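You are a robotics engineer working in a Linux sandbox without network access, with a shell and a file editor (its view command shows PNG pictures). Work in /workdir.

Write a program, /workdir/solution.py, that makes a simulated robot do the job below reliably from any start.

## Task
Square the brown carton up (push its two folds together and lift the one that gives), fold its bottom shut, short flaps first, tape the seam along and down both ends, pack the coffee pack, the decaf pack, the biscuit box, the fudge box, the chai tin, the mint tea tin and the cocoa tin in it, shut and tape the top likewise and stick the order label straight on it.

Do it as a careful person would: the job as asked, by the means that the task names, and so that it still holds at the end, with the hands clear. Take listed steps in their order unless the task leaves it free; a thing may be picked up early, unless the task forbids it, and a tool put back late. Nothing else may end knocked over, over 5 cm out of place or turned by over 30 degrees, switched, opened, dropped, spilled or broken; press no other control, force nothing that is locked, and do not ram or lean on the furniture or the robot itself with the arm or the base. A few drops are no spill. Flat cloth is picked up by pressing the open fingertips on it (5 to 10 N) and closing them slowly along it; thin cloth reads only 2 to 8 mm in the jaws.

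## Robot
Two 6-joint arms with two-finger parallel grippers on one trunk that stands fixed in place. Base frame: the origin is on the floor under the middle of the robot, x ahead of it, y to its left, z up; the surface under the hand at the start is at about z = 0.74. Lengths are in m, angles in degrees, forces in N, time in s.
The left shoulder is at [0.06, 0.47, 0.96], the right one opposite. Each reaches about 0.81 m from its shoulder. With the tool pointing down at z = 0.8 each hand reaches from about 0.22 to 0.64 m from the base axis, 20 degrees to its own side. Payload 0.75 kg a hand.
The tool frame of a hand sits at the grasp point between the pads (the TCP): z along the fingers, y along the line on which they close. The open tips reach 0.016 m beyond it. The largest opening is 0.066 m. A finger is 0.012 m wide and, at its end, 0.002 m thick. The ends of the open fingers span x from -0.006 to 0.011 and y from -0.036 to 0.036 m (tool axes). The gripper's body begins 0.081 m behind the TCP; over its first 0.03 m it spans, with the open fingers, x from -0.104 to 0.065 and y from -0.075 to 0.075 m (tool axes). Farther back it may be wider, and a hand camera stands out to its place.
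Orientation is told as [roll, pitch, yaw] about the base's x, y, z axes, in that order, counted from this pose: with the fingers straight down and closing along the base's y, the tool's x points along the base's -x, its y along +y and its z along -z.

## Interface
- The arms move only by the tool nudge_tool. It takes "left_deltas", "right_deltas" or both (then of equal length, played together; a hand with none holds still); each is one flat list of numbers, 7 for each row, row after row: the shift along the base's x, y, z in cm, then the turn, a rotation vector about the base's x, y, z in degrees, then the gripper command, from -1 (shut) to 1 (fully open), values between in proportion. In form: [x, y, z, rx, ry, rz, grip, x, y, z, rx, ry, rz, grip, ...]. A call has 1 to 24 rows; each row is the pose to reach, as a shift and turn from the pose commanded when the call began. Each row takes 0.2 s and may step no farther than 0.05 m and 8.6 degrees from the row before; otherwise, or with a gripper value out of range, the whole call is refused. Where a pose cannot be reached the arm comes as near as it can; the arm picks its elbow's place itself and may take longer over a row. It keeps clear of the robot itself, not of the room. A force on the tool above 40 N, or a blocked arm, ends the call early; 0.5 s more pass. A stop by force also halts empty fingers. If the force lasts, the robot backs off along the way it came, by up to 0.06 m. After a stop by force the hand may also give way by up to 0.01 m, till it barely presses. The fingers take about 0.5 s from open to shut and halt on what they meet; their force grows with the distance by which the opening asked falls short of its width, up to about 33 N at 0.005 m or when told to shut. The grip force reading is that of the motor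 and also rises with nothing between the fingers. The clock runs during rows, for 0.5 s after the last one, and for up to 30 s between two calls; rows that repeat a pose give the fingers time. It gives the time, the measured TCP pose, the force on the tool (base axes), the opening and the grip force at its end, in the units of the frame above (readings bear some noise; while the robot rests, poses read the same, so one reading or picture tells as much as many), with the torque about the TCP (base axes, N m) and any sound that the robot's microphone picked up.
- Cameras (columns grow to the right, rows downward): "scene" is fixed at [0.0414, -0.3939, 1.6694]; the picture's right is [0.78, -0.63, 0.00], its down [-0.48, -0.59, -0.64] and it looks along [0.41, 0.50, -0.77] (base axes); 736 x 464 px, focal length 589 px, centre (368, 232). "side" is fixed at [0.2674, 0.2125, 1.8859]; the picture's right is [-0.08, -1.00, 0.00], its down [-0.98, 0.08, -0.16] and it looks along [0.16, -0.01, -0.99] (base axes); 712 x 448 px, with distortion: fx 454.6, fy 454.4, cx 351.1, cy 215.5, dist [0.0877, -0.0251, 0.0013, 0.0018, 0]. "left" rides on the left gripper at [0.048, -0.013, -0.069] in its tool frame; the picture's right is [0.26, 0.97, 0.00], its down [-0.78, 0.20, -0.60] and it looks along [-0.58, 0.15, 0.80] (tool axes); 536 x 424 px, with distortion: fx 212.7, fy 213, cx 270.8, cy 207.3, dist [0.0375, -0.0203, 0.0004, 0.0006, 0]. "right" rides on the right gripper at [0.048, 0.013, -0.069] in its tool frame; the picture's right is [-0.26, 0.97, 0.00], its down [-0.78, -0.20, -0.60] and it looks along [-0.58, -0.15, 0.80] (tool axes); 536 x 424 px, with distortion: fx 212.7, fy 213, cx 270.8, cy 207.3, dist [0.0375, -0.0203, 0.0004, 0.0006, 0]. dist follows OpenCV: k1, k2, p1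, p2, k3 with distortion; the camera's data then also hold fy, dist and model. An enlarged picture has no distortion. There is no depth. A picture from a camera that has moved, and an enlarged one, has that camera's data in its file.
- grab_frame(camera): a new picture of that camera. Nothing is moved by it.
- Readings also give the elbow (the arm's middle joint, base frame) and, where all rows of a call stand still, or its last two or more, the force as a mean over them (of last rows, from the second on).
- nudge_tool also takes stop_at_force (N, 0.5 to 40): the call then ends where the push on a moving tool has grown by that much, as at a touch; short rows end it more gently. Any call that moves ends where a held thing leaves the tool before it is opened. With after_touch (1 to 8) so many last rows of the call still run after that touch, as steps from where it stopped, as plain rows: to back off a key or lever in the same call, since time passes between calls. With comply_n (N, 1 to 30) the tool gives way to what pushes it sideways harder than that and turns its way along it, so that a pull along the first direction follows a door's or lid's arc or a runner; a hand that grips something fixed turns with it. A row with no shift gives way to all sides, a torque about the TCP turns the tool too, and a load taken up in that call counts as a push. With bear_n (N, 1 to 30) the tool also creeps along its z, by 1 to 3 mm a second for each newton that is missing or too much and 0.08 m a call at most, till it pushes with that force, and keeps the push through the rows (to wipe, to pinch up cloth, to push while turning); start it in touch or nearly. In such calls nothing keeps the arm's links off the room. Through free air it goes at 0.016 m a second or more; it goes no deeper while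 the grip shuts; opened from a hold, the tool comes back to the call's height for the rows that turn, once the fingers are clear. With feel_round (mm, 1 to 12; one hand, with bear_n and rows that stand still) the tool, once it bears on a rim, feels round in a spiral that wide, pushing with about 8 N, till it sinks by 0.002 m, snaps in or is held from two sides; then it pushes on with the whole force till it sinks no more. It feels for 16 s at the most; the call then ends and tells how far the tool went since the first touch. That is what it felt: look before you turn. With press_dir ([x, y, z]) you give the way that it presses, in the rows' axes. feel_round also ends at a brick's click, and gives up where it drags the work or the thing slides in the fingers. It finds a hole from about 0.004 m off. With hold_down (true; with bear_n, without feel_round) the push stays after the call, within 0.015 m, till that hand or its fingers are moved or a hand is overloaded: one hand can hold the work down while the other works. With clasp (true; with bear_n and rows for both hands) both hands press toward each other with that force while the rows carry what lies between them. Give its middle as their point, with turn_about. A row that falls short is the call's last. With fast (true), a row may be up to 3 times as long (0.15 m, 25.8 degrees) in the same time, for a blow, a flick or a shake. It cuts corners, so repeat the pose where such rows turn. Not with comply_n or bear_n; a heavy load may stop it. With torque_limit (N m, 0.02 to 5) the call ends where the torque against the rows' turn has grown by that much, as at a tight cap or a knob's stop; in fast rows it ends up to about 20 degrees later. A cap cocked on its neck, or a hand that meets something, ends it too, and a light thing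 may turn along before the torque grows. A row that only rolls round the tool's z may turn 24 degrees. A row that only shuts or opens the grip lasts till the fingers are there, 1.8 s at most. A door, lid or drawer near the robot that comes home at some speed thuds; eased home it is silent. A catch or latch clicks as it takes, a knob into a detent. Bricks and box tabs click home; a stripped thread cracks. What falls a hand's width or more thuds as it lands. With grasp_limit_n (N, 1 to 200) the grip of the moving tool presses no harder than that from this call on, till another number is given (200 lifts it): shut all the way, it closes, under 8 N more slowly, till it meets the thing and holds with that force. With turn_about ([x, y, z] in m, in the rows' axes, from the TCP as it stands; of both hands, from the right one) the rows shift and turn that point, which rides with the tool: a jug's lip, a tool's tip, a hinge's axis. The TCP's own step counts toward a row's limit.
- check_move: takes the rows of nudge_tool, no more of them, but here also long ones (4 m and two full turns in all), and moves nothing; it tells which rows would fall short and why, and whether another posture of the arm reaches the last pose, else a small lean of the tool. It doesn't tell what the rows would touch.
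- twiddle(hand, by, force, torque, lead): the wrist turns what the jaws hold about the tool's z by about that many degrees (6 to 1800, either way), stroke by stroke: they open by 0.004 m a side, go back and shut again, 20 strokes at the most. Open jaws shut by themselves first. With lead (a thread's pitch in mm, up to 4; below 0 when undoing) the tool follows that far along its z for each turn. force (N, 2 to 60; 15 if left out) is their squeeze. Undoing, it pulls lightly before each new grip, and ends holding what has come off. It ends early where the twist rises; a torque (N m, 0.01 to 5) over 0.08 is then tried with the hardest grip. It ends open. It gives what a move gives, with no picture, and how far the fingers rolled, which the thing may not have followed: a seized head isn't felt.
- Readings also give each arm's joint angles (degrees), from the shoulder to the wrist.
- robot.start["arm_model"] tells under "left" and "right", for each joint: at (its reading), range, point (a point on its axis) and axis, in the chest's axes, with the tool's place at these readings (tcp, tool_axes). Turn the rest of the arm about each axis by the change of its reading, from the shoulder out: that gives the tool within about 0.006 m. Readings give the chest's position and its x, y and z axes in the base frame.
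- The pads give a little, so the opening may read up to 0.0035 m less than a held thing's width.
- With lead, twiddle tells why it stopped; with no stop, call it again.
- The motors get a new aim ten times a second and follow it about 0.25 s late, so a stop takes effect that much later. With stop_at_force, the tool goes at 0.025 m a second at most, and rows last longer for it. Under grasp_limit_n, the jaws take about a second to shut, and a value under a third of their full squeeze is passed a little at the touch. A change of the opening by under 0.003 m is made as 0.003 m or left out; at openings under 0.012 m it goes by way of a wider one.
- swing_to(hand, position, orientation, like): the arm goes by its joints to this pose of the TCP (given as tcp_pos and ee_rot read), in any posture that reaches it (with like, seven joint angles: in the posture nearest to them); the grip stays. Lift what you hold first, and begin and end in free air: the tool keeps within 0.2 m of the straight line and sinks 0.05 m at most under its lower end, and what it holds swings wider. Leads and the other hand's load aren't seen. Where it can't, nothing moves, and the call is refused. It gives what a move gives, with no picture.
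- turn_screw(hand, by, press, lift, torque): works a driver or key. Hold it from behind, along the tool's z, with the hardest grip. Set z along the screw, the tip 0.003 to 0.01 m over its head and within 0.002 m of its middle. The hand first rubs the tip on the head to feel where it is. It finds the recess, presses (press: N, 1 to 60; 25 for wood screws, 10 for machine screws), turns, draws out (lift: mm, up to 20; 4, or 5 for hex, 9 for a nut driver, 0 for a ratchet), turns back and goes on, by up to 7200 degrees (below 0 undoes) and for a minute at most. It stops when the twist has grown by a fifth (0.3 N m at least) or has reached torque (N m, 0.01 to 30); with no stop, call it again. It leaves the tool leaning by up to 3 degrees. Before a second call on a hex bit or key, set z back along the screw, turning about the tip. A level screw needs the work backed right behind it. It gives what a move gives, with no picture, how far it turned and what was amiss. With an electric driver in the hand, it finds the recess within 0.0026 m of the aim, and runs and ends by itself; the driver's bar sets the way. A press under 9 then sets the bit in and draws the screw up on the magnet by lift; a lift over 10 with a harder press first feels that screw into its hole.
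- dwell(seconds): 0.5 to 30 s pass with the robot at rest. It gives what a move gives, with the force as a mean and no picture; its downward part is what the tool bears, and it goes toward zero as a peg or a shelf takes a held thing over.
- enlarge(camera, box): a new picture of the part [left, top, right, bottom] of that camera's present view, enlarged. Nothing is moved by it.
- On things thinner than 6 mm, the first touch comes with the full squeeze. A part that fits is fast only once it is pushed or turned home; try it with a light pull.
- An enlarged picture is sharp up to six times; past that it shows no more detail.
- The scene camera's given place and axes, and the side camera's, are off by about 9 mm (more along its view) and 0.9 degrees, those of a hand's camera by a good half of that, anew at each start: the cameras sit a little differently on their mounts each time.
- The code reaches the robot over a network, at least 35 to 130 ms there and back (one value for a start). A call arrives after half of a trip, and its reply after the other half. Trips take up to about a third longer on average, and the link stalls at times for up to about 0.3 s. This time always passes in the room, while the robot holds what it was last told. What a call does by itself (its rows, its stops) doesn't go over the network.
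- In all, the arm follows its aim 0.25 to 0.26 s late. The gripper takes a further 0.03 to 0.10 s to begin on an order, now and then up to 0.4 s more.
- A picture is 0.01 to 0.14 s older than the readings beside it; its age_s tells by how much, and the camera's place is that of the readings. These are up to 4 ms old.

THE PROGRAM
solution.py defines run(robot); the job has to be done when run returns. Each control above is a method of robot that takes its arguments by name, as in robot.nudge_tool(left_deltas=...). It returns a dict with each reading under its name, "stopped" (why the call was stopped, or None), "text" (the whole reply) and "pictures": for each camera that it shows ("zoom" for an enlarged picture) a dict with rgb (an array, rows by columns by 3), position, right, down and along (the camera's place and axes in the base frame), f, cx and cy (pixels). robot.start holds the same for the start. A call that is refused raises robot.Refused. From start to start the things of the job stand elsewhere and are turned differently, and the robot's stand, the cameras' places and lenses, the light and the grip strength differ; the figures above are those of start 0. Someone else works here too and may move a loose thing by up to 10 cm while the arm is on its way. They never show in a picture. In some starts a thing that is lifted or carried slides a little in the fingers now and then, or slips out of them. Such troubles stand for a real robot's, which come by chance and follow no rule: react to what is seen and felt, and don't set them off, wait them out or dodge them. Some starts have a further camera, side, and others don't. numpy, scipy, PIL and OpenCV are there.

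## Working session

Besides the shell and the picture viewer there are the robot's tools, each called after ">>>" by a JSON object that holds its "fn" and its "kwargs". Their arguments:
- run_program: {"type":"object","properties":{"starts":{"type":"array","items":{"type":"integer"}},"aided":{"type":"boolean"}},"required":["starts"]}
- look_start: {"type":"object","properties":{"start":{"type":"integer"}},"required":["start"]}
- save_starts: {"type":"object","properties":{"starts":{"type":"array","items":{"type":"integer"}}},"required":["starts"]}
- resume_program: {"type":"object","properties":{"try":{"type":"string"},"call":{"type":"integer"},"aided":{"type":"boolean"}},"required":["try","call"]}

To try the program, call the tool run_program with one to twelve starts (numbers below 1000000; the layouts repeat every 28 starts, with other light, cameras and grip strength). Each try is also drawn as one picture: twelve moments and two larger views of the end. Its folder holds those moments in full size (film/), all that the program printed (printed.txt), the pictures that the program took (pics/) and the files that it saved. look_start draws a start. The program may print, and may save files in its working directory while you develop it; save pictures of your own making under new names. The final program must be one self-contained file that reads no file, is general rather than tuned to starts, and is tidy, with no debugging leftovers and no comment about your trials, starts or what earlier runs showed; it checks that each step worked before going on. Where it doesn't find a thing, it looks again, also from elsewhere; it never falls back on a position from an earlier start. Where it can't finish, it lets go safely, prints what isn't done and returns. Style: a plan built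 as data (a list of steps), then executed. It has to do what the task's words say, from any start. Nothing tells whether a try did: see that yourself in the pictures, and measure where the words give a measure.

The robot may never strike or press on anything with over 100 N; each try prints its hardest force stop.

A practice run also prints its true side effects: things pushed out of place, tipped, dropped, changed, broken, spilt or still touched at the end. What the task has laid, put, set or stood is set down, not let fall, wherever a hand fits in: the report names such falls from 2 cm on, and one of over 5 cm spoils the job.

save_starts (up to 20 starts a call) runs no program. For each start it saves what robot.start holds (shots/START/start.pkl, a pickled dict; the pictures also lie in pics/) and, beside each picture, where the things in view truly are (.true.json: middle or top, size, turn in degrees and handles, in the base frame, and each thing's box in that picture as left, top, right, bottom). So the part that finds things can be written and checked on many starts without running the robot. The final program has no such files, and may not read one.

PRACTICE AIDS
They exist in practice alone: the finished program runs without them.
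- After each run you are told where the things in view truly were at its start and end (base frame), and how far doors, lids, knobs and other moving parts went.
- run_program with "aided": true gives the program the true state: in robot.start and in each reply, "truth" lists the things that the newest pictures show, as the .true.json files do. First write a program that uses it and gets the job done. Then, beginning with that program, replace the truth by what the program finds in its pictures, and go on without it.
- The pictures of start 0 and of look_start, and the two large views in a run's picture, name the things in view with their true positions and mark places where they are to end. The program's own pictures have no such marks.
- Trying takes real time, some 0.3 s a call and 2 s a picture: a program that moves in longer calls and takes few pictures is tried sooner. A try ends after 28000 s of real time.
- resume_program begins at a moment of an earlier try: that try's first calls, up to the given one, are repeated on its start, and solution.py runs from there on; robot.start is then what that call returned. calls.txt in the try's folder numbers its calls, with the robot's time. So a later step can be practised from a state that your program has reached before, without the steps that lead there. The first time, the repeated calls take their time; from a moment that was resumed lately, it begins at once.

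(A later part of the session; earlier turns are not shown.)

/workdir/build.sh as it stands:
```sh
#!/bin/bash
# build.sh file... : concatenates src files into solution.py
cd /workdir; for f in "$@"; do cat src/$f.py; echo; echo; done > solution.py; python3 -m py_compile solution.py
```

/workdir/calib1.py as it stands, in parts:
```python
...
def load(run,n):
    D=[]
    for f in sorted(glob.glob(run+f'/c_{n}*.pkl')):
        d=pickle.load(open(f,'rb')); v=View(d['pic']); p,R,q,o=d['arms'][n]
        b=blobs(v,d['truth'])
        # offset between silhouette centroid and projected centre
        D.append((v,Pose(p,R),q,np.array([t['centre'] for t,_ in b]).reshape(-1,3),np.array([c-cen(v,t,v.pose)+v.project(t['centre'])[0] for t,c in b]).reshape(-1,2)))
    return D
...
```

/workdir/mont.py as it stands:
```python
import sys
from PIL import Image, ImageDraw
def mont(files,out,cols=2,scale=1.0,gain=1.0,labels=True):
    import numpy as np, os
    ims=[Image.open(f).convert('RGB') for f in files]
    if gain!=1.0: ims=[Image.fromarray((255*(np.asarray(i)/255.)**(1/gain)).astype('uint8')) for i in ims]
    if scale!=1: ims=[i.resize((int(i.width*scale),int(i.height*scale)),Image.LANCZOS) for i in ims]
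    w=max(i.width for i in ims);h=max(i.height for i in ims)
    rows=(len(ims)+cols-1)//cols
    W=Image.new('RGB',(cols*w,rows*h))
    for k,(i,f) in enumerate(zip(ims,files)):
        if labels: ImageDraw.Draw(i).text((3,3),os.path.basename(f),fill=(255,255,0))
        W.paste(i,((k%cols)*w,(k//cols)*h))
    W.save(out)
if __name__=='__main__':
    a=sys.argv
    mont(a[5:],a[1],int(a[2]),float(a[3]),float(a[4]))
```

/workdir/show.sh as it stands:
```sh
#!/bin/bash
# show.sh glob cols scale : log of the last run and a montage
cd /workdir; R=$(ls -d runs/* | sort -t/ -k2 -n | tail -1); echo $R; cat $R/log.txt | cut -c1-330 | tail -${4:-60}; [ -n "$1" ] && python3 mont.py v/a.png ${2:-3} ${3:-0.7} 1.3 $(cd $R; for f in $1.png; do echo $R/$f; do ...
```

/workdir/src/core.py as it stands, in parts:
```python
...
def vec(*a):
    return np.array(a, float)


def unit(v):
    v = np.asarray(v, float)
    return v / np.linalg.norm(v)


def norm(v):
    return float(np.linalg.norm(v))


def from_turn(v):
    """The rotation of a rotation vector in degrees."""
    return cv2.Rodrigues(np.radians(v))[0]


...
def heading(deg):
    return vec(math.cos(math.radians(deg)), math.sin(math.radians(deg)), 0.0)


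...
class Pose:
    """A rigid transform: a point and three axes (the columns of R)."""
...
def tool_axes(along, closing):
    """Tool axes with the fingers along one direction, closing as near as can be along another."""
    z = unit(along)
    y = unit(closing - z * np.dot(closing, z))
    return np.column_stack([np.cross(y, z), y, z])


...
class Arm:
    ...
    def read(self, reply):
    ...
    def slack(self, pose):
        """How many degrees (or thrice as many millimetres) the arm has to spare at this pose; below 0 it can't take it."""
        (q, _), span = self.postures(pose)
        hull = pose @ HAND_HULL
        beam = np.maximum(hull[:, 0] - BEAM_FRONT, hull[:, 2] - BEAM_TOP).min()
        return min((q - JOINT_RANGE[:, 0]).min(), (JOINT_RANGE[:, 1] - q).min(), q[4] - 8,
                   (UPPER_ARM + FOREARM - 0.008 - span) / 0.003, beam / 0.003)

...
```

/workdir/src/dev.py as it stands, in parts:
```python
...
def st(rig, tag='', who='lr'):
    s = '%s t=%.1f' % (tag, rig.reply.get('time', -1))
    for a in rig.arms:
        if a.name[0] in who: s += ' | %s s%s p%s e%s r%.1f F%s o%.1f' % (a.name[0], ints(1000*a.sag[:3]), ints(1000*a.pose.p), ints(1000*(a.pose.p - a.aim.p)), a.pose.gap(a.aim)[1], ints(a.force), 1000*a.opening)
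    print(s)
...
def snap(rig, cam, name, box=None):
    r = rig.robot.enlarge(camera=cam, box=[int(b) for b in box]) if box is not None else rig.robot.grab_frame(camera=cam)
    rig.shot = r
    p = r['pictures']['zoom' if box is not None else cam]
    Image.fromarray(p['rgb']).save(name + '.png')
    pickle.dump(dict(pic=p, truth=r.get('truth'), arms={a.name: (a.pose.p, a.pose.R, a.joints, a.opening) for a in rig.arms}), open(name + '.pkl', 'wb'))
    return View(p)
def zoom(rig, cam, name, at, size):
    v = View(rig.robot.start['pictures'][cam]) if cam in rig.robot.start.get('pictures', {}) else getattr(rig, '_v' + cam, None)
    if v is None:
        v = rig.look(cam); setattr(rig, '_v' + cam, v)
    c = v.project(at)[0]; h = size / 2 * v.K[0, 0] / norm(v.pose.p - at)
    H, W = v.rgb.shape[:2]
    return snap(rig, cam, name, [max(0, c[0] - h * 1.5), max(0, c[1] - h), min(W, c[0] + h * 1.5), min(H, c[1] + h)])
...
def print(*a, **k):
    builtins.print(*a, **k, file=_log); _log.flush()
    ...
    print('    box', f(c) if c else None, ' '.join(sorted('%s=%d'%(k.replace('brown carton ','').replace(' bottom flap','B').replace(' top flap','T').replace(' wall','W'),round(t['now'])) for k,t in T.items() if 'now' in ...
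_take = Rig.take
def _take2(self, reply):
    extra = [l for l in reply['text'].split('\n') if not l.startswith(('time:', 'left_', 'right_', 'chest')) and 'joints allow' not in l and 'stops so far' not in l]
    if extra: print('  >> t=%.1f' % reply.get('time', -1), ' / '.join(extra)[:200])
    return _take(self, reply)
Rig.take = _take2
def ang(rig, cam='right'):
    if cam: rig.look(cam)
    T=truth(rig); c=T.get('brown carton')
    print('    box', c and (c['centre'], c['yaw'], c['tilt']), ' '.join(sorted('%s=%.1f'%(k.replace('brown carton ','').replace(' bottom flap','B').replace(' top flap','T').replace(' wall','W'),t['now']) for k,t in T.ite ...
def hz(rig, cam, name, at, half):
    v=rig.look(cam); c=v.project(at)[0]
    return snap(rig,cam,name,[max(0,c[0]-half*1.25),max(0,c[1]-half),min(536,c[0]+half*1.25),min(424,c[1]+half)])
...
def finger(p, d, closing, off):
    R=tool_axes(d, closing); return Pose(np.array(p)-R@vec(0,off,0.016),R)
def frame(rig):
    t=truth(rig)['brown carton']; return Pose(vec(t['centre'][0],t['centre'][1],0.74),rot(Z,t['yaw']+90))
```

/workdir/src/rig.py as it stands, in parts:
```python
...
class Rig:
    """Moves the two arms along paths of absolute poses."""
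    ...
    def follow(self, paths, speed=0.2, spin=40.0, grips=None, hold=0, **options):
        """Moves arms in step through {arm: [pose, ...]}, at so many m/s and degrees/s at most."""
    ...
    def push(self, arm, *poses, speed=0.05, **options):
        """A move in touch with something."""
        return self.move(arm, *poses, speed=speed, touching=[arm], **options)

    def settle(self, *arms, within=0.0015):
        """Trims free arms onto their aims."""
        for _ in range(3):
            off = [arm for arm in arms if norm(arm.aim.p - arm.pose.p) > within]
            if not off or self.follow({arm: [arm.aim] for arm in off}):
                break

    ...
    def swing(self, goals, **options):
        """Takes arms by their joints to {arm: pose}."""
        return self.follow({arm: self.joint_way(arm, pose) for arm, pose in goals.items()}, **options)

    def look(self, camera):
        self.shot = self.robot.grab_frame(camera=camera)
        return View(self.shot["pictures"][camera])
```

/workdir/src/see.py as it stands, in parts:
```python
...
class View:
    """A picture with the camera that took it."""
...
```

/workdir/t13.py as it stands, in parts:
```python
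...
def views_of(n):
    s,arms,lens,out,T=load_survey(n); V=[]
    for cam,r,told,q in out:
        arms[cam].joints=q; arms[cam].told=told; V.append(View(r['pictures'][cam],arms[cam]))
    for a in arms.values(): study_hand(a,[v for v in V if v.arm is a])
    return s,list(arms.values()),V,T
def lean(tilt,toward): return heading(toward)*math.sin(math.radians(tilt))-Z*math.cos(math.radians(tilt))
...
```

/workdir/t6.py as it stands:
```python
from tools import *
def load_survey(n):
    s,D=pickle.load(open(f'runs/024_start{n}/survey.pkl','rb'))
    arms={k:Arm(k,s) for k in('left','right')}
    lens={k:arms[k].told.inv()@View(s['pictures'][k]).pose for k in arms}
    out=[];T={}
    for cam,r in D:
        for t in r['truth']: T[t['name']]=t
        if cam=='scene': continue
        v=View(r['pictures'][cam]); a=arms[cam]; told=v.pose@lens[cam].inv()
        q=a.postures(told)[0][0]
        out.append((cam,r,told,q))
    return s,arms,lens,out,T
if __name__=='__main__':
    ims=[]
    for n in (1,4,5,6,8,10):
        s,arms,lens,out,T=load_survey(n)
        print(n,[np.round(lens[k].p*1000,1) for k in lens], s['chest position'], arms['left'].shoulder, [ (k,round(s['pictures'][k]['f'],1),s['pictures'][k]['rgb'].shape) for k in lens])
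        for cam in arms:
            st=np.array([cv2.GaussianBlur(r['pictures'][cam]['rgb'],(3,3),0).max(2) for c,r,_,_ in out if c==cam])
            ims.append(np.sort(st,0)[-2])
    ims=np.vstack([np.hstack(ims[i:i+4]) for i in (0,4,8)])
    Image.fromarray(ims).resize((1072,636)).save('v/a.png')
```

```bash
cd /workdir && mkdir -p cal && cat > t15.py <<'E'
from t13 import *
TC=pickle.load(open('truecal.pkl','rb'))
for n in (1,4,5,6,8,10):
    s,A,V,T=views_of(n); d={}
    for a in A:
        _,_,o,lp,lr,_,_=[t for t in TC if t[0]==n and t[1]==a.name][0]
        d[a.name]=dict(offsets=o,lp=lp,lr=lr,grey=a.grey,clear=a.clear,tips=a.tips)
    d['key']=s['pictures']['scene']['position']; pickle.dump(d,open(f'cal/{n}.pkl','wb'))
def finger(p, d, closing, off):
    R=tool_axes(d, closing); return Pose(np.array(p)-R@vec(0.0025,off,0.016),R)
L,R=A
for x in (0.29,0.31,0.33,0.36):
  for y in (0.0,0.06,0.12):
    row=[]
    for fwd in (35,45):
      for side in (0,15,30):
        d=unit(vec(math.tan(math.radians(fwd)),-math.tan(math.radians(side))/math.cos(math.radians(fwd)),-1)); n=unit(np.cross(d,Y)); n*=np.sign(n[2])
        row.append('%4d/%4d'%(L.slack(finger((x,y,0.745),d,n,-0.034)),L.slack(finger((x,y,0.745),d,-n,0.034))))
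    print(x,y,*row)
print(tool_axes(d,n))
E
python3 t15.py; cat >> src/dev.py <<'E'
def cal(rig):
    import glob
    key=np.array(rig.robot.start['pictures']['scene']['position']) if 'scene' in rig.robot.start.get('pictures',{}) and 'START' not in globals() else None
    for f in glob.glob('/workdir/cal/*.pkl'):
        d=pickle.load(open(f,'rb'))
        if (f.endswith('/%d.pkl'%START) if key is None else norm(key-d['key'])<1e-6):
            for a in rig.arms:
                c=d[a.name]; a.offsets,a.lens,a.grey,a.clear,a.tips=c['offsets'],Pose(c['lp'],from_turn(c['lr'])),c['grey'],c['clear'],c['tips']
                a.read(rig.reply); a.aim=a.pose
            return
    raise Exception('no cal')
E
sed -i 's/R@vec(0,off,0.016)/R@vec(0.0025,off,0.016)/' src/dev.py
```

```text
0.29 0.0    7/   7    7/   7    8/   9    3/   3    3/   3    4/   5
0.29 0.06    7/   7    7/   7    8/   9    3/   3    3/   3    4/   5
0.29 0.12    7/   7    7/   7    8/   9    3/   3    3/   3    4/   5
0.31 0.0   14/   6   14/  14    7/   7   10/  10    9/   9   11/  10
0.31 0.06   14/  14   14/  14   11/  11   10/  10    9/   9   11/  10
0.31 0.12   14/  14   13/  13   12/  10   10/  10    9/   9   11/  10
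0.33 0.0   21/   3   19/  18    5/   6   13/  13   11/  11   11/  10
0.33 0.06   21/  11   15/  14    9/   9   13/  13   11/  11   11/  10
0.33 0.12   21/  19   12/  12    7/   6   13/  13   11/  11   11/  10
0.36 0.0   20/   0   19/  12    2/   3   17/  14   17/  17   15/  15
0.36 0.06   27/   6   13/  12    6/   6   17/  17   17/  17   19/  19
0.36 0.12   27/  14    9/   9    0/   0   17/  17   17/  17   13/  12
[[ 0.3536  0.7071  0.6124]
 [ 0.866   0.     -0.5   ]
 [-0.3536  0.7071 -0.6124]]
```

```bash
cd /workdir && python3 - <<'E'
s=open('src/rig.py').read()
s=s.replace('''        return View(self.shot["pictures"][camera])''','''        arm = next((arm for arm in self.arms if arm.name == camera), None)
        return View(self.shot["pictures"][camera], arm)''')
open('src/rig.py','w').write(s)
E
cat > src/exp.py <<'E'
def run(robot):
    rig = Rig(robot); L, R = rig.arms; cal(rig); rig.shot=robot.start
    F=frame(rig); yaw=math.degrees(math.atan2(F.R[1,0],F.R[0,0]))
    d=F.R@lean(45,0); up=F.R@unit(vec(1,0,1))
    pin=lambda x,z: finger(F@vec(-0.137+x,-0.025,z),d,up,-0.034)
    hook=lambda y,z: finger(F@vec(-0.04,-0.29+y,z),lean(50,70+yaw),heading(70+yaw),-0.034)
    print(L.slack(pin(0,0.006)),R.slack(hook(-0.01,0)))
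    rig.swing({L:pin(-0.015,0.06),R:hook(-0.015,0.06)})
    rig.follow({L:[pin(-0.012,0.0075)],R:[hook(-0.012,0.006)]},speed=0.1); rig.settle(L,R); st(rig,'pre')
    rig.push(L,pin(0.006,0.0075),speed=0.03); st(rig,'in','l')
    rig.push(L,pin(0.014,-0.012),speed=0.03); st(rig,'pin','l')
    hz(rig,'left','a0',F@vec(-0.137,-0.025,0.005),50); ang(rig,'scene')
    rig.push(R,hook(-0.009,0.001),hook(0.008,0.001),speed=0.03); st(rig,'hook'); ang(rig,'scene')
    for k,z in enumerate((0.012,0.024,0.04)):
        rig.push(R,hook(0.008+z*z/0.34,z),speed=0.03); st(rig,'lift'); ang(rig,'scene')
    hz(rig,'left','a1',F@vec(-0.137,-0.025,0.005),90)
    zoom(rig,'scene','a2',F@vec(-0.05,-0.1,0.02),0.3)
    rig.push(R,hook(0.008,0.001),speed=0.03); st(rig,'down'); ang(rig,'scene')
    zoom(rig,'scene','a3',F@vec(-0.05,-0.1,0.02),0.3)
E
./build.sh core see calib rig dev exp
```

```text
(no output)
```

>>> {"fn": "run_program", "kwargs": {"starts": [10], "aided": true}}

```text
start 10: the program ran to its end; ended at 19 s after 22 calls; force stops 1, the hardest at 44 N; side effects: tp carton right bottom is still touched; tp carton front bottom is still touched; picture: runs/025_start10/film.png
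truly, at the start (base frame, m): brown carton middle [0.45, 0.115, 0.742], turned -90.0 degrees; coffee pack middle [0.318, 0.311, 0.757], turned 126.0 degrees; brown carton inside top [0.405, 0.115, 0.828], turned -90.0 degrees; decaf pack middle [0.425, 0.33, 0.757], turned -92.0 degrees; biscuit box middle [0.677, 0.221, 0.755], turned -89.0 degrees; fudge box middle [0.663, 0.393, 0.754], turned -169.0 degrees; chai tin middle [0.341, 0.417, 0.758], turned -91.0 degrees; mint tea tin middle [0.512, 0.537, 0.758], turned -115.0 degrees; cocoa tin middle [0.43, 0.463, 0.758], turned -116.0 degrees; order label middle [0.695, -0.27, 0.815], turned -90.0 degrees; brown carton back bottom flap middle [0.356, -0.055, 0.752], turned to 0.0 degrees (shut 90.0, open 0.0); brown carton front bottom flap middle [0.356, 0.115, 0.742], turned to 0.0 degrees (shut 90.0, open 0.0); brown carton left bottom flap middle [0.36, 0.15, 0.749], turned to 0.0 degrees (shut 90.0, open 0.0); brown carton back wall middle [0.45, -0.055, 0.752], turned to 178.0 degrees (shut 90.0, open 0.0); brown carton left wall middle [0.45, 0.15, 0.749], turned to 2.0 degrees (shut 90.0, open 0.0); brown carton back top flap middle [0.544, -0.055, 0.752], turned to 0.0 degrees (shut 90.0, open 0.0)
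truly, at the end (base frame, m): brown carton middle [0.462, 0.11, 0.742], turned -90.0 degrees; coffee pack middle [0.318, 0.311, 0.757], turned 126.0 degrees; brown carton inside top [0.418, 0.109, 0.829], turned -90.0 degrees; decaf pack middle [0.425, 0.33, 0.757], turned -92.0 degrees; biscuit box middle [0.677, 0.221, 0.755], turned -89.0 degrees; fudge box middle [0.663, 0.393, 0.754], turned -169.0 degrees; chai tin middle [0.341, 0.417, 0.758], turned -91.0 degrees; mint tea tin middle [0.512, 0.537, 0.758], turned -115.0 degrees; cocoa tin middle [0.43, 0.463, 0.758], turned -116.0 degrees; order label middle [0.695, -0.27, 0.815], turned -90.0 degrees; brown carton front bottom flap middle [0.369, 0.109, 0.742], turned to -0.0 degrees (shut 90.0, open 0.0); brown carton left bottom flap middle [0.372, 0.144, 0.752], turned to -0.0 degrees (shut 90.0, open 0.0); brown carton right bottom flap middle [0.374, -0.096, 0.748], turned to 0.0 degrees (shut 90.0, open 0.0); brown carton back wall middle [0.464, -0.06, 0.758], turned to 175.9 degrees (shut 90.0, open 0.0); brown carton back bottom flap middle [0.37, -0.061, 0.758], turned to 0.0 degrees (shut 90.0, open 0.0); brown carton left wall middle [0.462, 0.145, 0.752], turned to 4.1 degrees (shut 90.0, open 0.0)
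truly, parts that move: brown carton back bottom flap turns from 90 (shut) to 0 (open) degrees: 0 at the start, 0 to 0 on the way, 0 at the end; brown carton front bottom flap turns from 90 (shut) to 0 (open) degrees: 0 at the start, 0 to 0 on the way, -0 at the end; brown carton left bottom flap turns from 90 (shut) to 0 (open) degrees: 0 at the start, 0 to 0 on the way, -0 at the end; brown carton back wall turns from 90 (shut) to 0 (open) degrees: 178 at the start, 168.6 to 178 on the way, 175.9 at the end; brown carton left wall turns from 90 (shut) to 0 (open) degrees: 2 at the start, 2 to 11.4 on the way, 4.1 at the end; brown carton back top flap turns from 90 (shut) to 0 (open) degrees: 0 at the start, 0 to 0 on the way, 0 at the end; brown carton right bottom flap turns from 90 (shut) to 0 (open) degrees: -0 at the start, -0 to -0 on the way, 0 at the end
```

```bash
cd /workdir && ./show.sh 'a?' 2 0.8
```

```text
runs/025_start10
11.402020253553339 27.572990221667844
pre t=7.8 | l s(0,-4,3) p(314,88,782) e(0,1,-1) r0.5 F(-1,4,3) o66.0 | r s(2,0,-5) p(416,-178,783) e(0,1,1) r0.4 F(-2,-1,3) o66.0
in t=9.0 | l s(0,-4,3) p(332,88,782) e(0,0,0) r0.3 F(-2,4,3) o66.0
pin t=10.3 | l s(0,-4,3) p(339,79,781) e(-1,-9,17) r2.2 F(-9,10,27) o64.0
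    box ([0.459, 0.106, 0.742], -90.0, 0) backB=0.0 backW=178.0 frontB=-0.0 leftB=-0.0 leftW=2.0 rightB=-0.0
  >> t=12.2 stopped in row 4 (right hand): the force on the tool passed its limit at 44 N (the readings are from after the stop); the commanded pose is now the measured one
hook t=12.2 | l s(0,-4,3) p(340,79,781) e(0,0,0) r0.0 F(-1,0,5) o65.6 | r s(2,0,-5) p(419,-175,779) e(0,0,0) r0.0 F(1,0,2) o66.0
    box ([0.46, 0.105, 0.742], -90.0, 0) backB=0.0 backW=178.0 frontB=-0.0 leftB=-0.0 leftW=2.0 rightB=-0.0
lift t=13.6 | l s(0,-4,3) p(343,80,782) e(3,2,0) r0.6 F(0,1,3) o65.6 | r s(2,0,-5) p(423,-169,781) e(7,-11,-7) r1.4 F(-2,-5,-1) o66.0
    box ([0.462, 0.108, 0.742], -90.0, 0) backB=0.0 backW=176.9 frontB=-0.0 leftB=-0.0 leftW=3.1 rightB=-0.0
lift t=15.0 | l s(0,-4,3) p(343,81,782) e(3,2,0) r0.4 F(-1,1,1) o65.6 | r s(2,0,-5) p(421,-168,789) e(5,-10,-11) r1.4 F(5,-1,-7) o66.0
    box ([0.462, 0.108, 0.742], -90.0, 0) backB=0.0 backW=173.8 frontB=-0.0 leftB=-0.0 leftW=6.2 rightB=-0.0
lift t=16.2 | l s(0,-4,3) p(343,81,782) e(3,2,0) r0.5 F(0,1,2) o65.6 | r s(2,0,-5) p(419,-163,803) e(3,-9,-13) r1.7 F(2,-3,-6) o66.0
    box ([0.462, 0.109, 0.742], -90.0, 0) backB=0.0 backW=168.6 frontB=-0.0 leftB=-0.0 leftW=11.4 rightB=0.0
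down t=18.8 | l s(0,-4,3) p(343,81,782) e(3,3,0) r0.6 F(0,0,1) o65.6 | r s(2,0,-5) p(420,-162,779) e(4,-3,1) r0.6 F(-13,-13,22) o65.2
    box ([0.462, 0.11, 0.742], -90.0, 0) backB=0.0 backW=175.9 frontB=-0.0 leftB=-0.0 leftW=4.1 rightB=0.0
```

View /workdir/v/a.png

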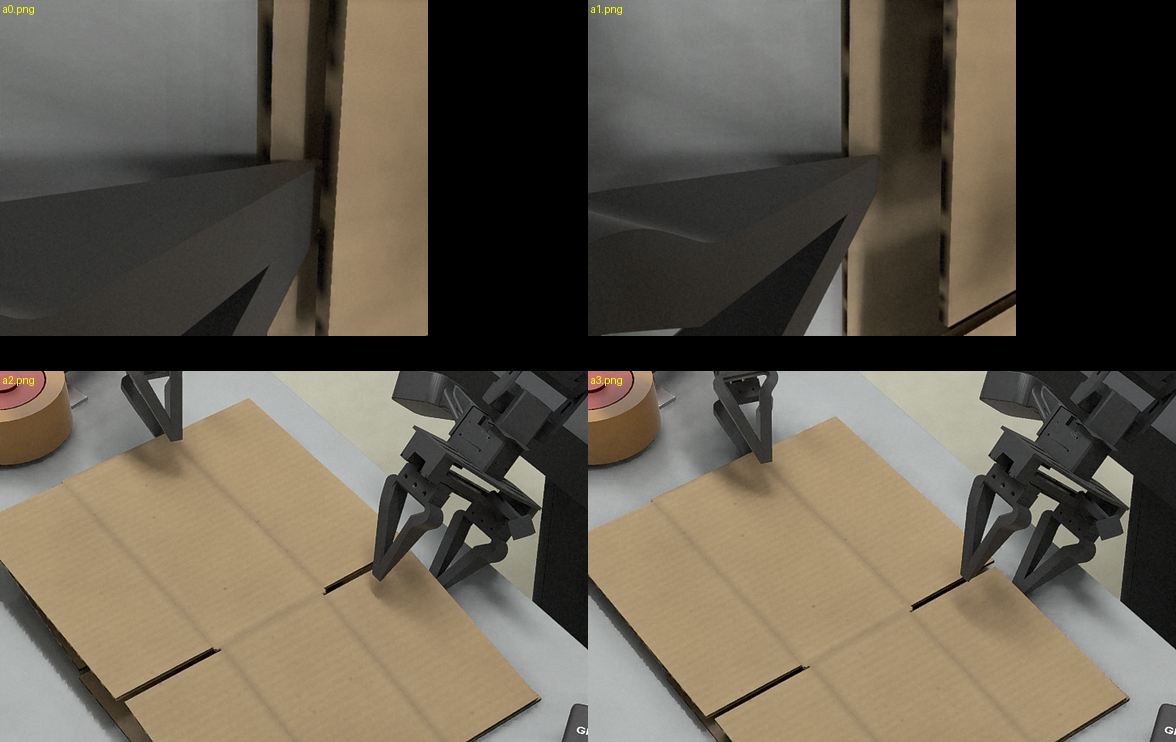

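```bash
cd /workdir && cat > src/exp.py <<'E'
def run(robot):
    rig = Rig(robot); L, R = rig.arms; cal(rig); rig.shot=robot.start
    F=frame(rig); yaw=math.degrees(math.atan2(F.R[1,0],F.R[0,0]))
    d=F.R@lean(45,0); up=F.R@unit(vec(1,0,1))
    pin=lambda x,z,y=-0.025: finger(F@vec(-0.137+x,y,z),d,up,-0.034)
    hook=lambda y,z: finger(F@vec(-0.035,-0.29+y,z),lean(50,70+yaw),heading(70+yaw),-0.034)
    arc=lambda a: hook(0.008+0.17*(1-math.cos(math.radians(a))),0.17*math.sin(math.radians(a))-0.007)
    rig.swing({L:pin(-0.015,0.06),R:hook(-0.015,0.06)})
    rig.follow({L:[pin(-0.012,0.0075)],R:[hook(-0.012,0.004)]},speed=0.1); rig.settle(L,R); st(rig,'pre')
    rig.push(L,pin(0.007,0.0075),pin(0.011,0.001),speed=0.03); st(rig,'pin','l'); ang(rig,'scene')
    rig.push(R,hook(0.008,0.004),speed=0.03); st(rig,'hook'); ang(rig,'scene')
    rig.push(R,arc(12),speed=0.03); st(rig,'lift'); ang(rig,'scene')
    rig.push(R,hook(0.008,0.005),hook(-0.015,0.005),speed=0.03); st(rig,'off'); ang(rig,'scene')
    rig.push(R,hook(0.008,0.004),arc(12),speed=0.03); st(rig,'lift'); ang(rig,'scene')
    rig.push(L,pin(0.014,0.007),pin(0.014,0.007,0.055),pin(0.014,0.001,0.055),speed=0.04); st(rig,'slid'); ang(rig,'scene')
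    for a in (20,30):
        rig.push(R,arc(a),speed=0.03); st(rig,'lift'); ang(rig,'scene')
    zoom(rig,'scene','a2',F@vec(-0.05,-0.1,0.02),0.3)
    rig.push(L,pin(0.014,0.007,0.055),pin(-0.06,0.007,0.055),speed=0.04); st(rig,'unpin'); ang(rig,'scene')
    zoom(rig,'scene','a3',F@vec(-0.05,-0.1,0.02),0.3)
    rig.push(R,arc(15),hook(0.008,0.005),hook(-0.015,0.005),speed=0.05); st(rig,'off'); ang(rig,'scene')
    robot.dwell(seconds=3); ang(rig,'scene')
E
./build.sh core see calib rig dev exp
```

```text
(no output)
```

>>> {"fn": "run_program", "kwargs": {"starts": [10], "aided": true}}

```text
start 10: the program ran to its end; ended at 32 s after 27 calls; force stops 0; side effects: none; picture: runs/026_start10/film.png
truly, at the start (base frame, m): brown carton middle [0.45, 0.115, 0.742], turned -90.0 degrees; coffee pack middle [0.318, 0.311, 0.757], turned 126.0 degrees; brown carton inside top [0.405, 0.115, 0.828], turned -90.0 degrees; decaf pack middle [0.425, 0.33, 0.757], turned -92.0 degrees; biscuit box middle [0.677, 0.221, 0.755], turned -89.0 degrees; fudge box middle [0.663, 0.393, 0.754], turned -169.0 degrees; chai tin middle [0.341, 0.417, 0.758], turned -91.0 degrees; mint tea tin middle [0.512, 0.537, 0.758], turned -115.0 degrees; cocoa tin middle [0.43, 0.463, 0.758], turned -116.0 degrees; order label middle [0.695, -0.27, 0.815], turned -90.0 degrees; brown carton back bottom flap middle [0.356, -0.055, 0.752], turned to 0.0 degrees (shut 90.0, open 0.0); brown carton front bottom flap middle [0.356, 0.115, 0.742], turned to 0.0 degrees (shut 90.0, open 0.0); brown carton left bottom flap middle [0.36, 0.15, 0.749], turned to 0.0 degrees (shut 90.0, open 0.0); brown carton back wall middle [0.45, -0.055, 0.752], turned to 178.0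 degrees (shut 90.0, open 0.0); brown carton left wall middle [0.45, 0.15, 0.749], turned to 2.0 degrees (shut 90.0, open 0.0); brown carton back top flap middle [0.544, -0.055, 0.752], turned to 0.0 degrees (shut 90.0, open 0.0)
truly, at the end (base frame, m): brown carton middle [0.46, 0.131, 0.742], turned -91.0 degrees; coffee pack middle [0.318, 0.311, 0.757], turned 126.0 degrees; brown carton inside top [0.416, 0.132, 0.829], turned -91.0 degrees; decaf pack middle [0.425, 0.33, 0.757], turned -92.0 degrees; biscuit box middle [0.677, 0.221, 0.755], turned -89.0 degrees; fudge box middle [0.663, 0.393, 0.754], turned -169.0 degrees; chai tin middle [0.341, 0.417, 0.758], turned -91.0 degrees; mint tea tin middle [0.512, 0.537, 0.758], turned -115.0 degrees; cocoa tin middle [0.43, 0.463, 0.758], turned -116.0 degrees; order label middle [0.695, -0.27, 0.815], turned -90.0 degrees; brown carton left bottom flap middle [0.371, 0.168, 0.749], turned to -0.0 degrees (shut 90.0, open 0.0); brown carton front bottom flap middle [0.366, 0.133, 0.742], turned to -0.0 degrees (shut 90.0, open 0.0); brown carton right wall middle [0.455, -0.074, 0.745], turned to 2.0 degrees (shut 90.0, open 0.0); brown carton right bottom flap middle [0.366, -0.072, 0.745], turned to -0.0 degrees (shut 90.0, open 0.0); brown carton back wall middle [0.456, -0.039, 0.752], turned to 178.0 degrees (shut 90.0, open 0.0); brown carton back bottom flap middle [0.362, -0.036, 0.752], turned to 0.0 degrees (shut 90.0, open 0.0)
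truly, parts that move: brown carton back bottom flap turns from 90 (shut) to 0 (open) degrees: 0 at the start, 0 to 0 on the way, 0 at the end; brown carton front bottom flap turns from 90 (shut) to 0 (open) degrees: 0 at the start, 0 to 0 on the way, -0 at the end; brown carton left bottom flap turns from 90 (shut) to 0 (open) degrees: 0 at the start, 0 to 0 on the way, -0 at the end; brown carton back wall turns from 90 (shut) to 0 (open) degrees: 178 at the start, 170.9 to 178 on the way, 178 at the end; brown carton left wall turns from 90 (shut) to 0 (open) degrees: 2 at the start, 2 to 9.1 on the way, 2 at the end; brown carton back top flap turns from 90 (shut) to 0 (open) degrees: 0 at the start, 0 to 0.1 on the way, 0.1 at the end; brown carton right top flap turns from 90 (shut) to 0 (open) degrees: -0 at the start, -0 to -0 on the way, -0 at the end; brown carton right wall turns from 90 (shut) to 0 (open) degrees: 2 at the start, 2 to 2 on the way, 2 at the end
```

```bash
cd /workdir && ./show.sh 'a?' 2 0.8
```

```text
runs/026_start10
pre t=7.3 | l s(1,-4,4) p(314,88,782) e(0,0,-1) r0.3 F(-2,4,3) o66.0 | r s(4,1,-5) p(420,-179,781) e(0,0,1) r0.4 F(-3,-2,3) o66.0
pin t=9.1 | l s(1,-4,4) p(336,84,781) e(-1,-4,5) r0.9 F(-5,7,11) o65.2
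    box ([0.454, 0.112, 0.742], -90.0, 0) backB=0.0 backW=178.0 frontB=-0.0 leftB=-0.0 leftW=2.0
hook t=10.5 | l s(1,-4,4) p(337,84,781) e(1,-4,5) r0.8 F(-4,5,9) o65.6 | r s(4,1,-5) p(426,-168,779) e(5,-9,-1) r0.9 F(-6,-8,7) o66.0
    box ([0.456, 0.113, 0.742], -89.0, 0) backB=0.0 backW=177.6 frontB=-0.0 leftB=-0.0 leftW=2.4
lift t=12.1 | l s(1,-4,4) p(338,84,782) e(1,-4,5) r0.8 F(-4,6,10) o65.6 | r s(4,1,-5) p(424,-163,798) e(3,-8,-6) r1.2 F(6,0,-7) o66.0
    box ([0.456, 0.114, 0.742], -89.0, 0) backB=0.0 backW=170.9 frontB=-0.0 leftB=-0.0 leftW=9.1 rightT=-0.0
off t=14.3 | l s(1,-4,4) p(339,84,781) e(2,-3,5) r0.8 F(-2,5,9) o65.6 | r s(4,1,-5) p(419,-182,779) e(-2,0,-2) r0.6 F(5,4,-5) o66.0
    box ([0.457, 0.114, 0.742], -89.0, 0) backB=0.0 backW=178.0 frontB=-0.0 leftB=-0.0 leftW=2.0
lift t=16.7 | l s(1,-4,4) p(339,84,781) e(3,-3,5) r0.7 F(-3,4,10) o65.2 | r s(4,1,-5) p(423,-163,797) e(3,-8,-7) r1.2 F(4,0,-7) o66.0
    box ([0.458, 0.115, 0.742], -88.0, 0) backB=0.0 backW=171.8 frontB=-0.0 leftB=-0.0 leftW=8.2 rightT=-0.0
slid t=19.8 | l s(1,-4,4) p(341,165,781) e(1,-2,4) r0.6 F(-4,4,10) o65.6 | r s(4,1,-5) p(419,-158,799) e(-2,-3,-6) r1.0 F(4,2,-5) o66.0
    box ([0.461, 0.13, 0.742], -91.0, 0) backB=0.0 backW=178.0 frontB=-0.0 leftB=-0.0 leftW=2.0
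lift t=21.2 | l s(1,-4,4) p(341,165,780) e(1,-2,4) r0.6 F(-3,4,9) o65.6 | r s(4,1,-5) p(422,-150,823) e(1,-2,-4) r0.7 F(1,-1,-5) o66.0
    box ([0.461, 0.13, 0.742], -91.0, 0) backB=0.0 backT=0.1 backW=178.0 frontB=-0.0 leftB=-0.0 leftW=2.0
lift t=22.8 | l s(1,-4,4) p(341,165,780) e(1,-2,4) r0.6 F(-3,4,10) o65.6 | r s(4,1,-5) p(421,-137,850) e(0,-1,-4) r0.6 F(1,1,-5) o66.0
    box ([0.461, 0.13, 0.742], -91.0, 0) backB=0.0 backT=0.1 backW=178.0 frontB=-0.0 leftB=-0.0 leftW=2.0
  >> t=25.2 left hand out of reach, approached as far as the arm can: row 8 (row 8: the arm would meet the robot's body; short by 0.01 m and 0.0 degrees)
unpin t=25.2 | l s(1,-4,4) p(299,168,783) e(0,0,0) r0.0 F(1,-4,-5) o66.0 | r s(4,1,-5) p(422,-137,851) e(0,0,0) r0.0 F(1,0,-5) o66.0
    box ([0.46, 0.131, 0.742], -91.0, 0) backB=0.0 backT=0.1 backW=178.0 frontB=-0.0 leftB=-0.0 leftW=2.0
off t=28.5 | l s(1,-4,4) p(299,169,784) e(0,0,0) r0.1 F(1,-3,-5) o66.0 | r s(4,1,-5) p(424,-180,783) e(3,2,1) r1.4 F(4,2,-6) o66.0
    box ([0.46, 0.131, 0.742], -91.0, 0) backB=0.0 backW=178.0 frontB=-0.0 leftB=-0.0 leftW=2.0
    box ([0.46, 0.131, 0.742], -91.0, 0) backB=0.0 backW=178.0 frontB=-0.0 leftB=-0.0 leftW=2.0
```

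```bash
cd /workdir && cat > src/exp.py <<'E'
def run(robot):
    rig = Rig(robot); L, R = rig.arms; cal(rig); rig.shot=robot.start
    F=frame(rig); yaw=math.degrees(math.atan2(F.R[1,0],F.R[0,0]))
    d=F.R@lean(49,0); up=F.R@unit(vec(1,0,1))
    pin=lambda x,z,y=-0.03: finger(F@vec(-0.137+x,y,z),d,up,-0.002)
    hook=lambda y,z: finger(F@vec(-0.035,-0.29+y,z),lean(50,70+yaw),heading(70+yaw),-0.034)
    def arc(a,r=0.16,out=0.006):
        c,s=math.cos(math.radians(a)),math.sin(math.radians(a))
        return hook(0.17-r*c-out*s,0.0035+r*s-out*c)
    print([int(R.slack(arc(a))) for a in range(10,140,15)])
    rig.swing({L:pin(-0.015,0.06),R:hook(-0.015,0.06)},grips={L:-1})
    rig.follow({L:[pin(-0.012,0.010)],R:[hook(-0.012,0.004)]},speed=0.1); rig.settle(L,R); st(rig,'pre')
    rig.push(L,pin(0.002,0.010),pin(0.010,0.0025),pin(0.011,-0.002),speed=0.02); st(rig,'pin','l'); ang(rig,'scene')
    hz(rig,'left','a0',F@vec(-0.13,-0.03,0.005),30)
    rig.push(R,hook(0.008,0.0045),speed=0.03); st(rig,'hook'); ang(rig,'scene')
    rig.push(R,arc(12),speed=0.03); st(rig,'lift'); ang(rig,'scene')
    hz(rig,'left','a1',F@vec(-0.13,-0.03,0.005),30)
    rig.push(R,*[arc(a) for a in (20,30,40)],speed=0.06); st(rig,'40'); ang(rig,'scene')
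    rig.push(R,*[arc(a,0.15) for a in (50,60,70,80,90)],speed=0.06); st(rig,'90'); ang(rig,'scene')
    zoom(rig,'scene','a2',F@vec(-0.05,-0.0,0.08),0.4)
    rig.push(R,*[arc(a,0.15) for a in (80,70,60,50)],speed=0.08); st(rig,'50'); ang(rig,'scene')
    rig.push(R,*[arc(a,0.15) for a in (60,70,80,90,100,110,120)],speed=0.08); st(rig,'120'); ang(rig,'scene')
    rig.push(R,*[arc(a,0.15) for a in (110,100,90,80,70)],speed=0.08); st(rig,'70'); ang(rig,'scene')
    zoom(rig,'scene','a3',F@vec(-0.05,-0.0,0.08),0.4)
    robot.dwell(seconds=3); ang(rig,'scene')
E
./build.sh core see calib rig dev exp
```

```text
(no output)
```

>>> {"fn": "run_program", "kwargs": {"starts": [10], "aided": true}}

```text
start 10: the program ran to its end; ended at 35 s after 28 calls; force stops 0; side effects: none; picture: runs/027_start10/film.png
truly, at the start (base frame, m): brown carton middle [0.45, 0.115, 0.742], turned -90.0 degrees; coffee pack middle [0.318, 0.311, 0.757], turned 126.0 degrees; brown carton inside top [0.405, 0.115, 0.828], turned -90.0 degrees; decaf pack middle [0.425, 0.33, 0.757], turned -92.0 degrees; biscuit box middle [0.677, 0.221, 0.755], turned -89.0 degrees; fudge box middle [0.663, 0.393, 0.754], turned -169.0 degrees; chai tin middle [0.341, 0.417, 0.758], turned -91.0 degrees; mint tea tin middle [0.512, 0.537, 0.758], turned -115.0 degrees; cocoa tin middle [0.43, 0.463, 0.758], turned -116.0 degrees; order label middle [0.695, -0.27, 0.815], turned -90.0 degrees; brown carton back bottom flap middle [0.356, -0.055, 0.752], turned to 0.0 degrees (shut 90.0, open 0.0); brown carton front bottom flap middle [0.356, 0.115, 0.742], turned to 0.0 degrees (shut 90.0, open 0.0); brown carton left bottom flap middle [0.36, 0.15, 0.749], turned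 to 0.0 degrees (shut 90.0, open 0.0); brown carton back wall middle [0.45, -0.055, 0.752], turned to 178.0 degrees (shut 90.0, open 0.0); brown carton left wall middle [0.45, 0.15, 0.749], turned to 2.0 degrees (shut 90.0, open 0.0); brown carton back top flap middle [0.544, -0.055, 0.752], turned to 0.0 degrees (shut 90.0, open 0.0)
truly, at the end (base frame, m): brown carton middle [0.45, 0.115, 0.742], turned -90.0 degrees; coffee pack middle [0.318, 0.311, 0.757], turned 126.0 degrees; brown carton inside top [0.406, 0.115, 0.828], turned -90.0 degrees; decaf pack middle [0.425, 0.33, 0.757], turned -92.0 degrees; biscuit box middle [0.677, 0.221, 0.755], turned -89.0 degrees; fudge box middle [0.663, 0.393, 0.754], turned -169.0 degrees; chai tin middle [0.341, 0.417, 0.758], turned -91.0 degrees; mint tea tin middle [0.512, 0.537, 0.758], turned -115.0 degrees; cocoa tin middle [0.43, 0.463, 0.758], turned -116.0 degrees; order label middle [0.695, -0.27, 0.815], turned -90.0 degrees; brown carton front bottom flap middle [0.357, 0.115, 0.742], turned to 0.0 degrees (shut 90.0, open 0.0); brown carton left bottom flap middle [0.361, 0.15, 0.749], turned to 0.0 degrees (shut 90.0, open 0.0); brown carton back bottom flap middle [0.356, -0.055, 0.752], turned to 0.0 degrees (shut 90.0, open 0.0); brown carton left wall middle [0.451, 0.15, 0.749], turned to 2.0 degrees (shut 90.0, open 0.0); brown carton back wall middle [0.45, -0.055, 0.752], turned to 178.0 degrees (shut 90.0, open 0.0); brown carton back top flap middle [0.544, -0.055, 0.752], turned to 0.0 degrees (shut 90.0, open 0.0)
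truly, parts that move: brown carton back bottom flap turns from 90 (shut) to 0 (open) degrees: 0 at the start, 0 to 0 on the way, 0 at the end; brown carton front bottom flap turns from 90 (shut) to 0 (open) degrees: 0 at the start, 0 to 0 on the way, 0 at the end; brown carton left bottom flap turns from 90 (shut) to 0 (open) degrees: 0 at the start, 0 to 0 on the way, 0 at the end; brown carton back wall turns from 90 (shut) to 0 (open) degrees: 178 at the start, 178 to 178 on the way, 178 at the end; brown carton left wall turns from 90 (shut) to 0 (open) degrees: 2 at the start, 2 to 2 on the way, 2 at the end; brown carton back top flap turns from 90 (shut) to 0 (open) degrees: 0 at the start, 0 to 0 on the way, 0 at the end; brown carton left top flap turns from 90 (shut) to 0 (open) degrees: 0 at the start, 0 to 0 on the way, 0 at the end; brown carton front top flap turns from 90 (shut) to 0 (open) degrees: 0 at the start, 0 to 0 on the way, 0 at the end
```

```bash
cd /workdir && ./show.sh 'a?' 2 0.8
```

```text
runs/027_start10
[24, 21, 19, 17, 15, 15, 15, 15, 15]
  >> t=5.0 left hand out of reach, approached as far as the arm can: row 6 (row 6: the arm would meet the robot's body; short by 0.02 m and 4.0 degrees)
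  >> t=5.7 left hand out of reach, approached as far as the arm can: row 1 (row 1: the arm would meet the robot's body; short by 0.006 m and 0.0 degrees)
pre t=5.7 | l s(0,0,0) p(300,98,812) e(0,0,0) r0.0 F(-1,0,3) o0.0 | r s(0,0,0) p(364,-59,877) e(0,0,0) r0.0 F(7,4,-3) o66.0
  >> t=8.7 left hand out of reach, approached as far as the arm can: row 12 (row 12: the arm would meet the robot's body; short by 0.006 m and 0.0 degrees) / the left wrist leant on something, up to 12 N
pin t=8.7 | l s(0,0,0) p(303,85,773) e(0,0,0) r0.0 F(-2,6,5) o0.0
    box ([0.45, 0.115, 0.742], -90.0, 0) backB=0.0 backT=0.0 backW=178.0 frontB=0.0 leftB=0.0 leftW=2.0
  >> t=12.2 the left wrist leant on something, up to 8 N
  >> t=15.3 the left wrist leant on something, up to 8 N
hook t=15.3 | l s(0,0,0) p(303,84,773) e(0,-1,0) r0.1 F(-2,4,5) o0.0 | r s(0,0,0) p(419,-159,790) e(-2,0,9) r1.4 F(1,0,2) o66.0
    box ([0.45, 0.115, 0.744], -90.0, 1) backB=0.0 backT=0.0 backW=178.0 frontB=0.0 leftB=0.0 leftW=2.0
  >> t=16.9 the left wrist leant on something, up to 9 N
lift t=16.9 | l s(0,0,0) p(303,83,773) e(0,-1,0) r0.1 F(0,4,4) o0.0 | r s(0,0,0) p(419,-157,812) e(-2,-3,5) r1.0 F(4,3,-4) o66.0
    box ([0.45, 0.115, 0.742], -90.0, 0) backB=0.0 backT=0.0 backW=178.0 frontB=0.0 leftB=0.0 leftW=2.0
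  >> t=19.4 the left wrist leant on something, up to 9 N
40 t=19.4 | l s(0,0,0) p(303,83,773) e(0,-1,0) r0.2 F(-1,3,5) o0.0 | r s(0,0,0) p(422,-125,883) e(1,-1,5) r0.8 F(2,0,-4) o66.0
    box ([0.45, 0.115, 0.742], -90.0, 0) backB=0.0 backT=0.0 backW=178.0 frontB=0.0 leftB=0.0 leftW=2.0
  >> t=23.0 the left wrist leant on something, up to 10 N
90 t=23.0 | l s(0,0,0) p(303,83,773) e(0,-2,0) r0.2 F(0,2,4) o0.0 | r s(0,0,0) p(424,-3,935) e(3,-1,5) r1.4 F(-5,-5,1) o66.0
    box ([0.45, 0.115, 0.742], -90.0, 0) backB=0.0 backT=0.0 backW=178.0 frontB=0.0 leftB=0.0 leftW=2.0
  >> t=25.5 the left wrist leant on something, up to 10 N
50 t=25.5 | l s(0,0,0) p(303,83,773) e(0,-2,0) r0.2 F(-1,3,4) o0.0 | r s(0,0,0) p(422,-99,894) e(1,-1,3) r1.0 F(4,3,-2) o66.0
    box ([0.45, 0.115, 0.742], -90.0, 0) backB=0.0 backT=0.0 backW=178.0 frontB=0.0 leftB=0.0 leftW=2.0
  >> t=28.9 the left wrist leant on something, up to 10 N
120 t=28.9 | l s(0,0,0) p(303,83,773) e(0,-2,0) r0.2 F(-1,2,4) o0.0 | r s(0,0,0) p(423,72,914) e(2,-1,2) r1.5 F(-6,-6,1) o66.0
    box ([0.45, 0.115, 0.742], -90.0, 0) backB=0.0 backW=178.0 frontB=0.0 frontT=0.0 leftB=0.0 leftW=2.0
  >> t=31.5 the left wrist leant on something, up to 11 N
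70 t=31.5 | l s(0,0,0) p(303,83,773) e(0,-2,0) r0.2 F(-1,2,4) o0.0 | r s(0,0,0) p(423,-53,921) e(2,0,2) r1.2 F(6,6,-3) o66.0
    box ([0.45, 0.115, 0.742], -90.0, 0) backB=0.0 backT=0.0 backW=178.0 frontB=0.0 leftB=0.0 leftW=2.0
    box ([0.45, 0.115, 0.742], -90.0, 0) backB=0.0 backT=0.0 backW=178.0 frontB=0.0 leftB=0.0 leftW=2.0
```

View /workdir/v/a.png

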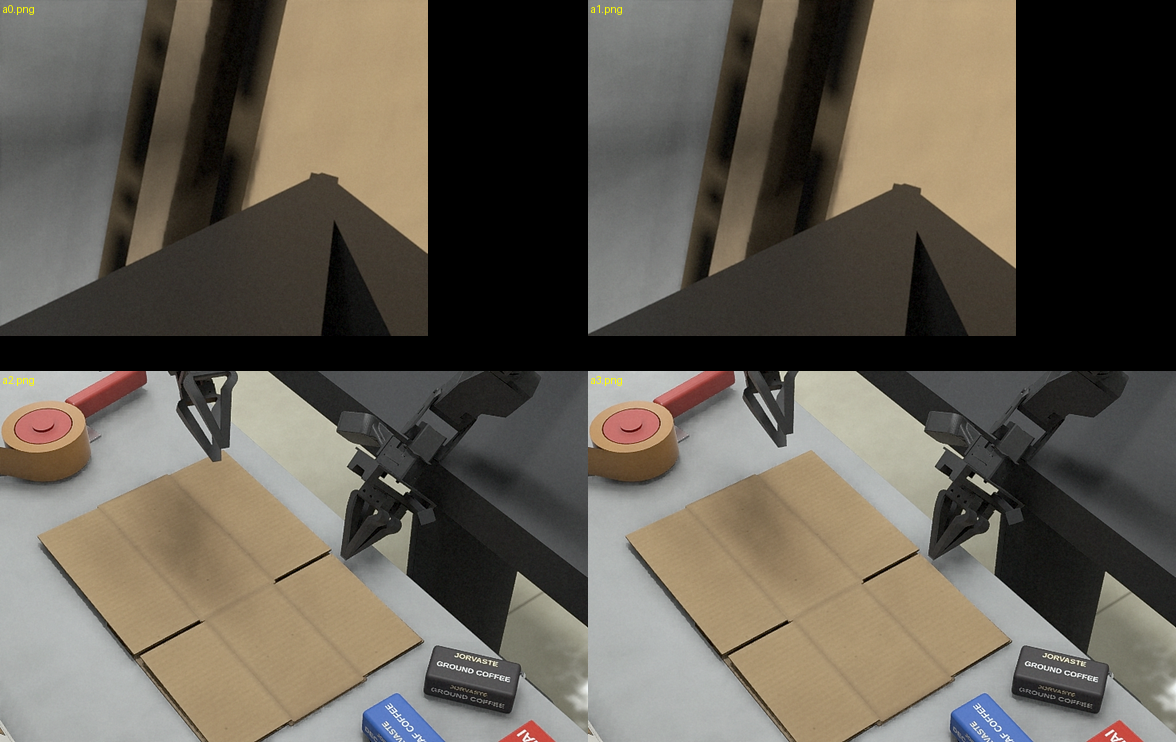

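```bash
cd /workdir && python3 - <<'E'
s=open('src/dev.py').read()
s=s.replace("    return _take(self, reply)\n","    r=_take(self, reply)\n    if r and not getattr(self,'lax',False):\n        st(self,'STOP'); snap(self,'scene','a9'); ang(self,None); raise Quit()\n    return r\n")
s=s.replace("_take = Rig.take","class Quit(Exception): pass\ndef run(robot):\n    try: experiment(robot)\n    except Quit: pass\n_take = Rig.take")
open('src/dev.py','w').write(s)
s=open('src/exp.py').read()
s=s.replace('def run(','def experiment(').replace("    rig.swing(","    print(L.slack(pin(-0.012,0.01)))\n    rig.swing(")
open('src/exp.py','w').write(s)
E
./build.sh core see calib rig dev exp
```

```text
(no output)
```

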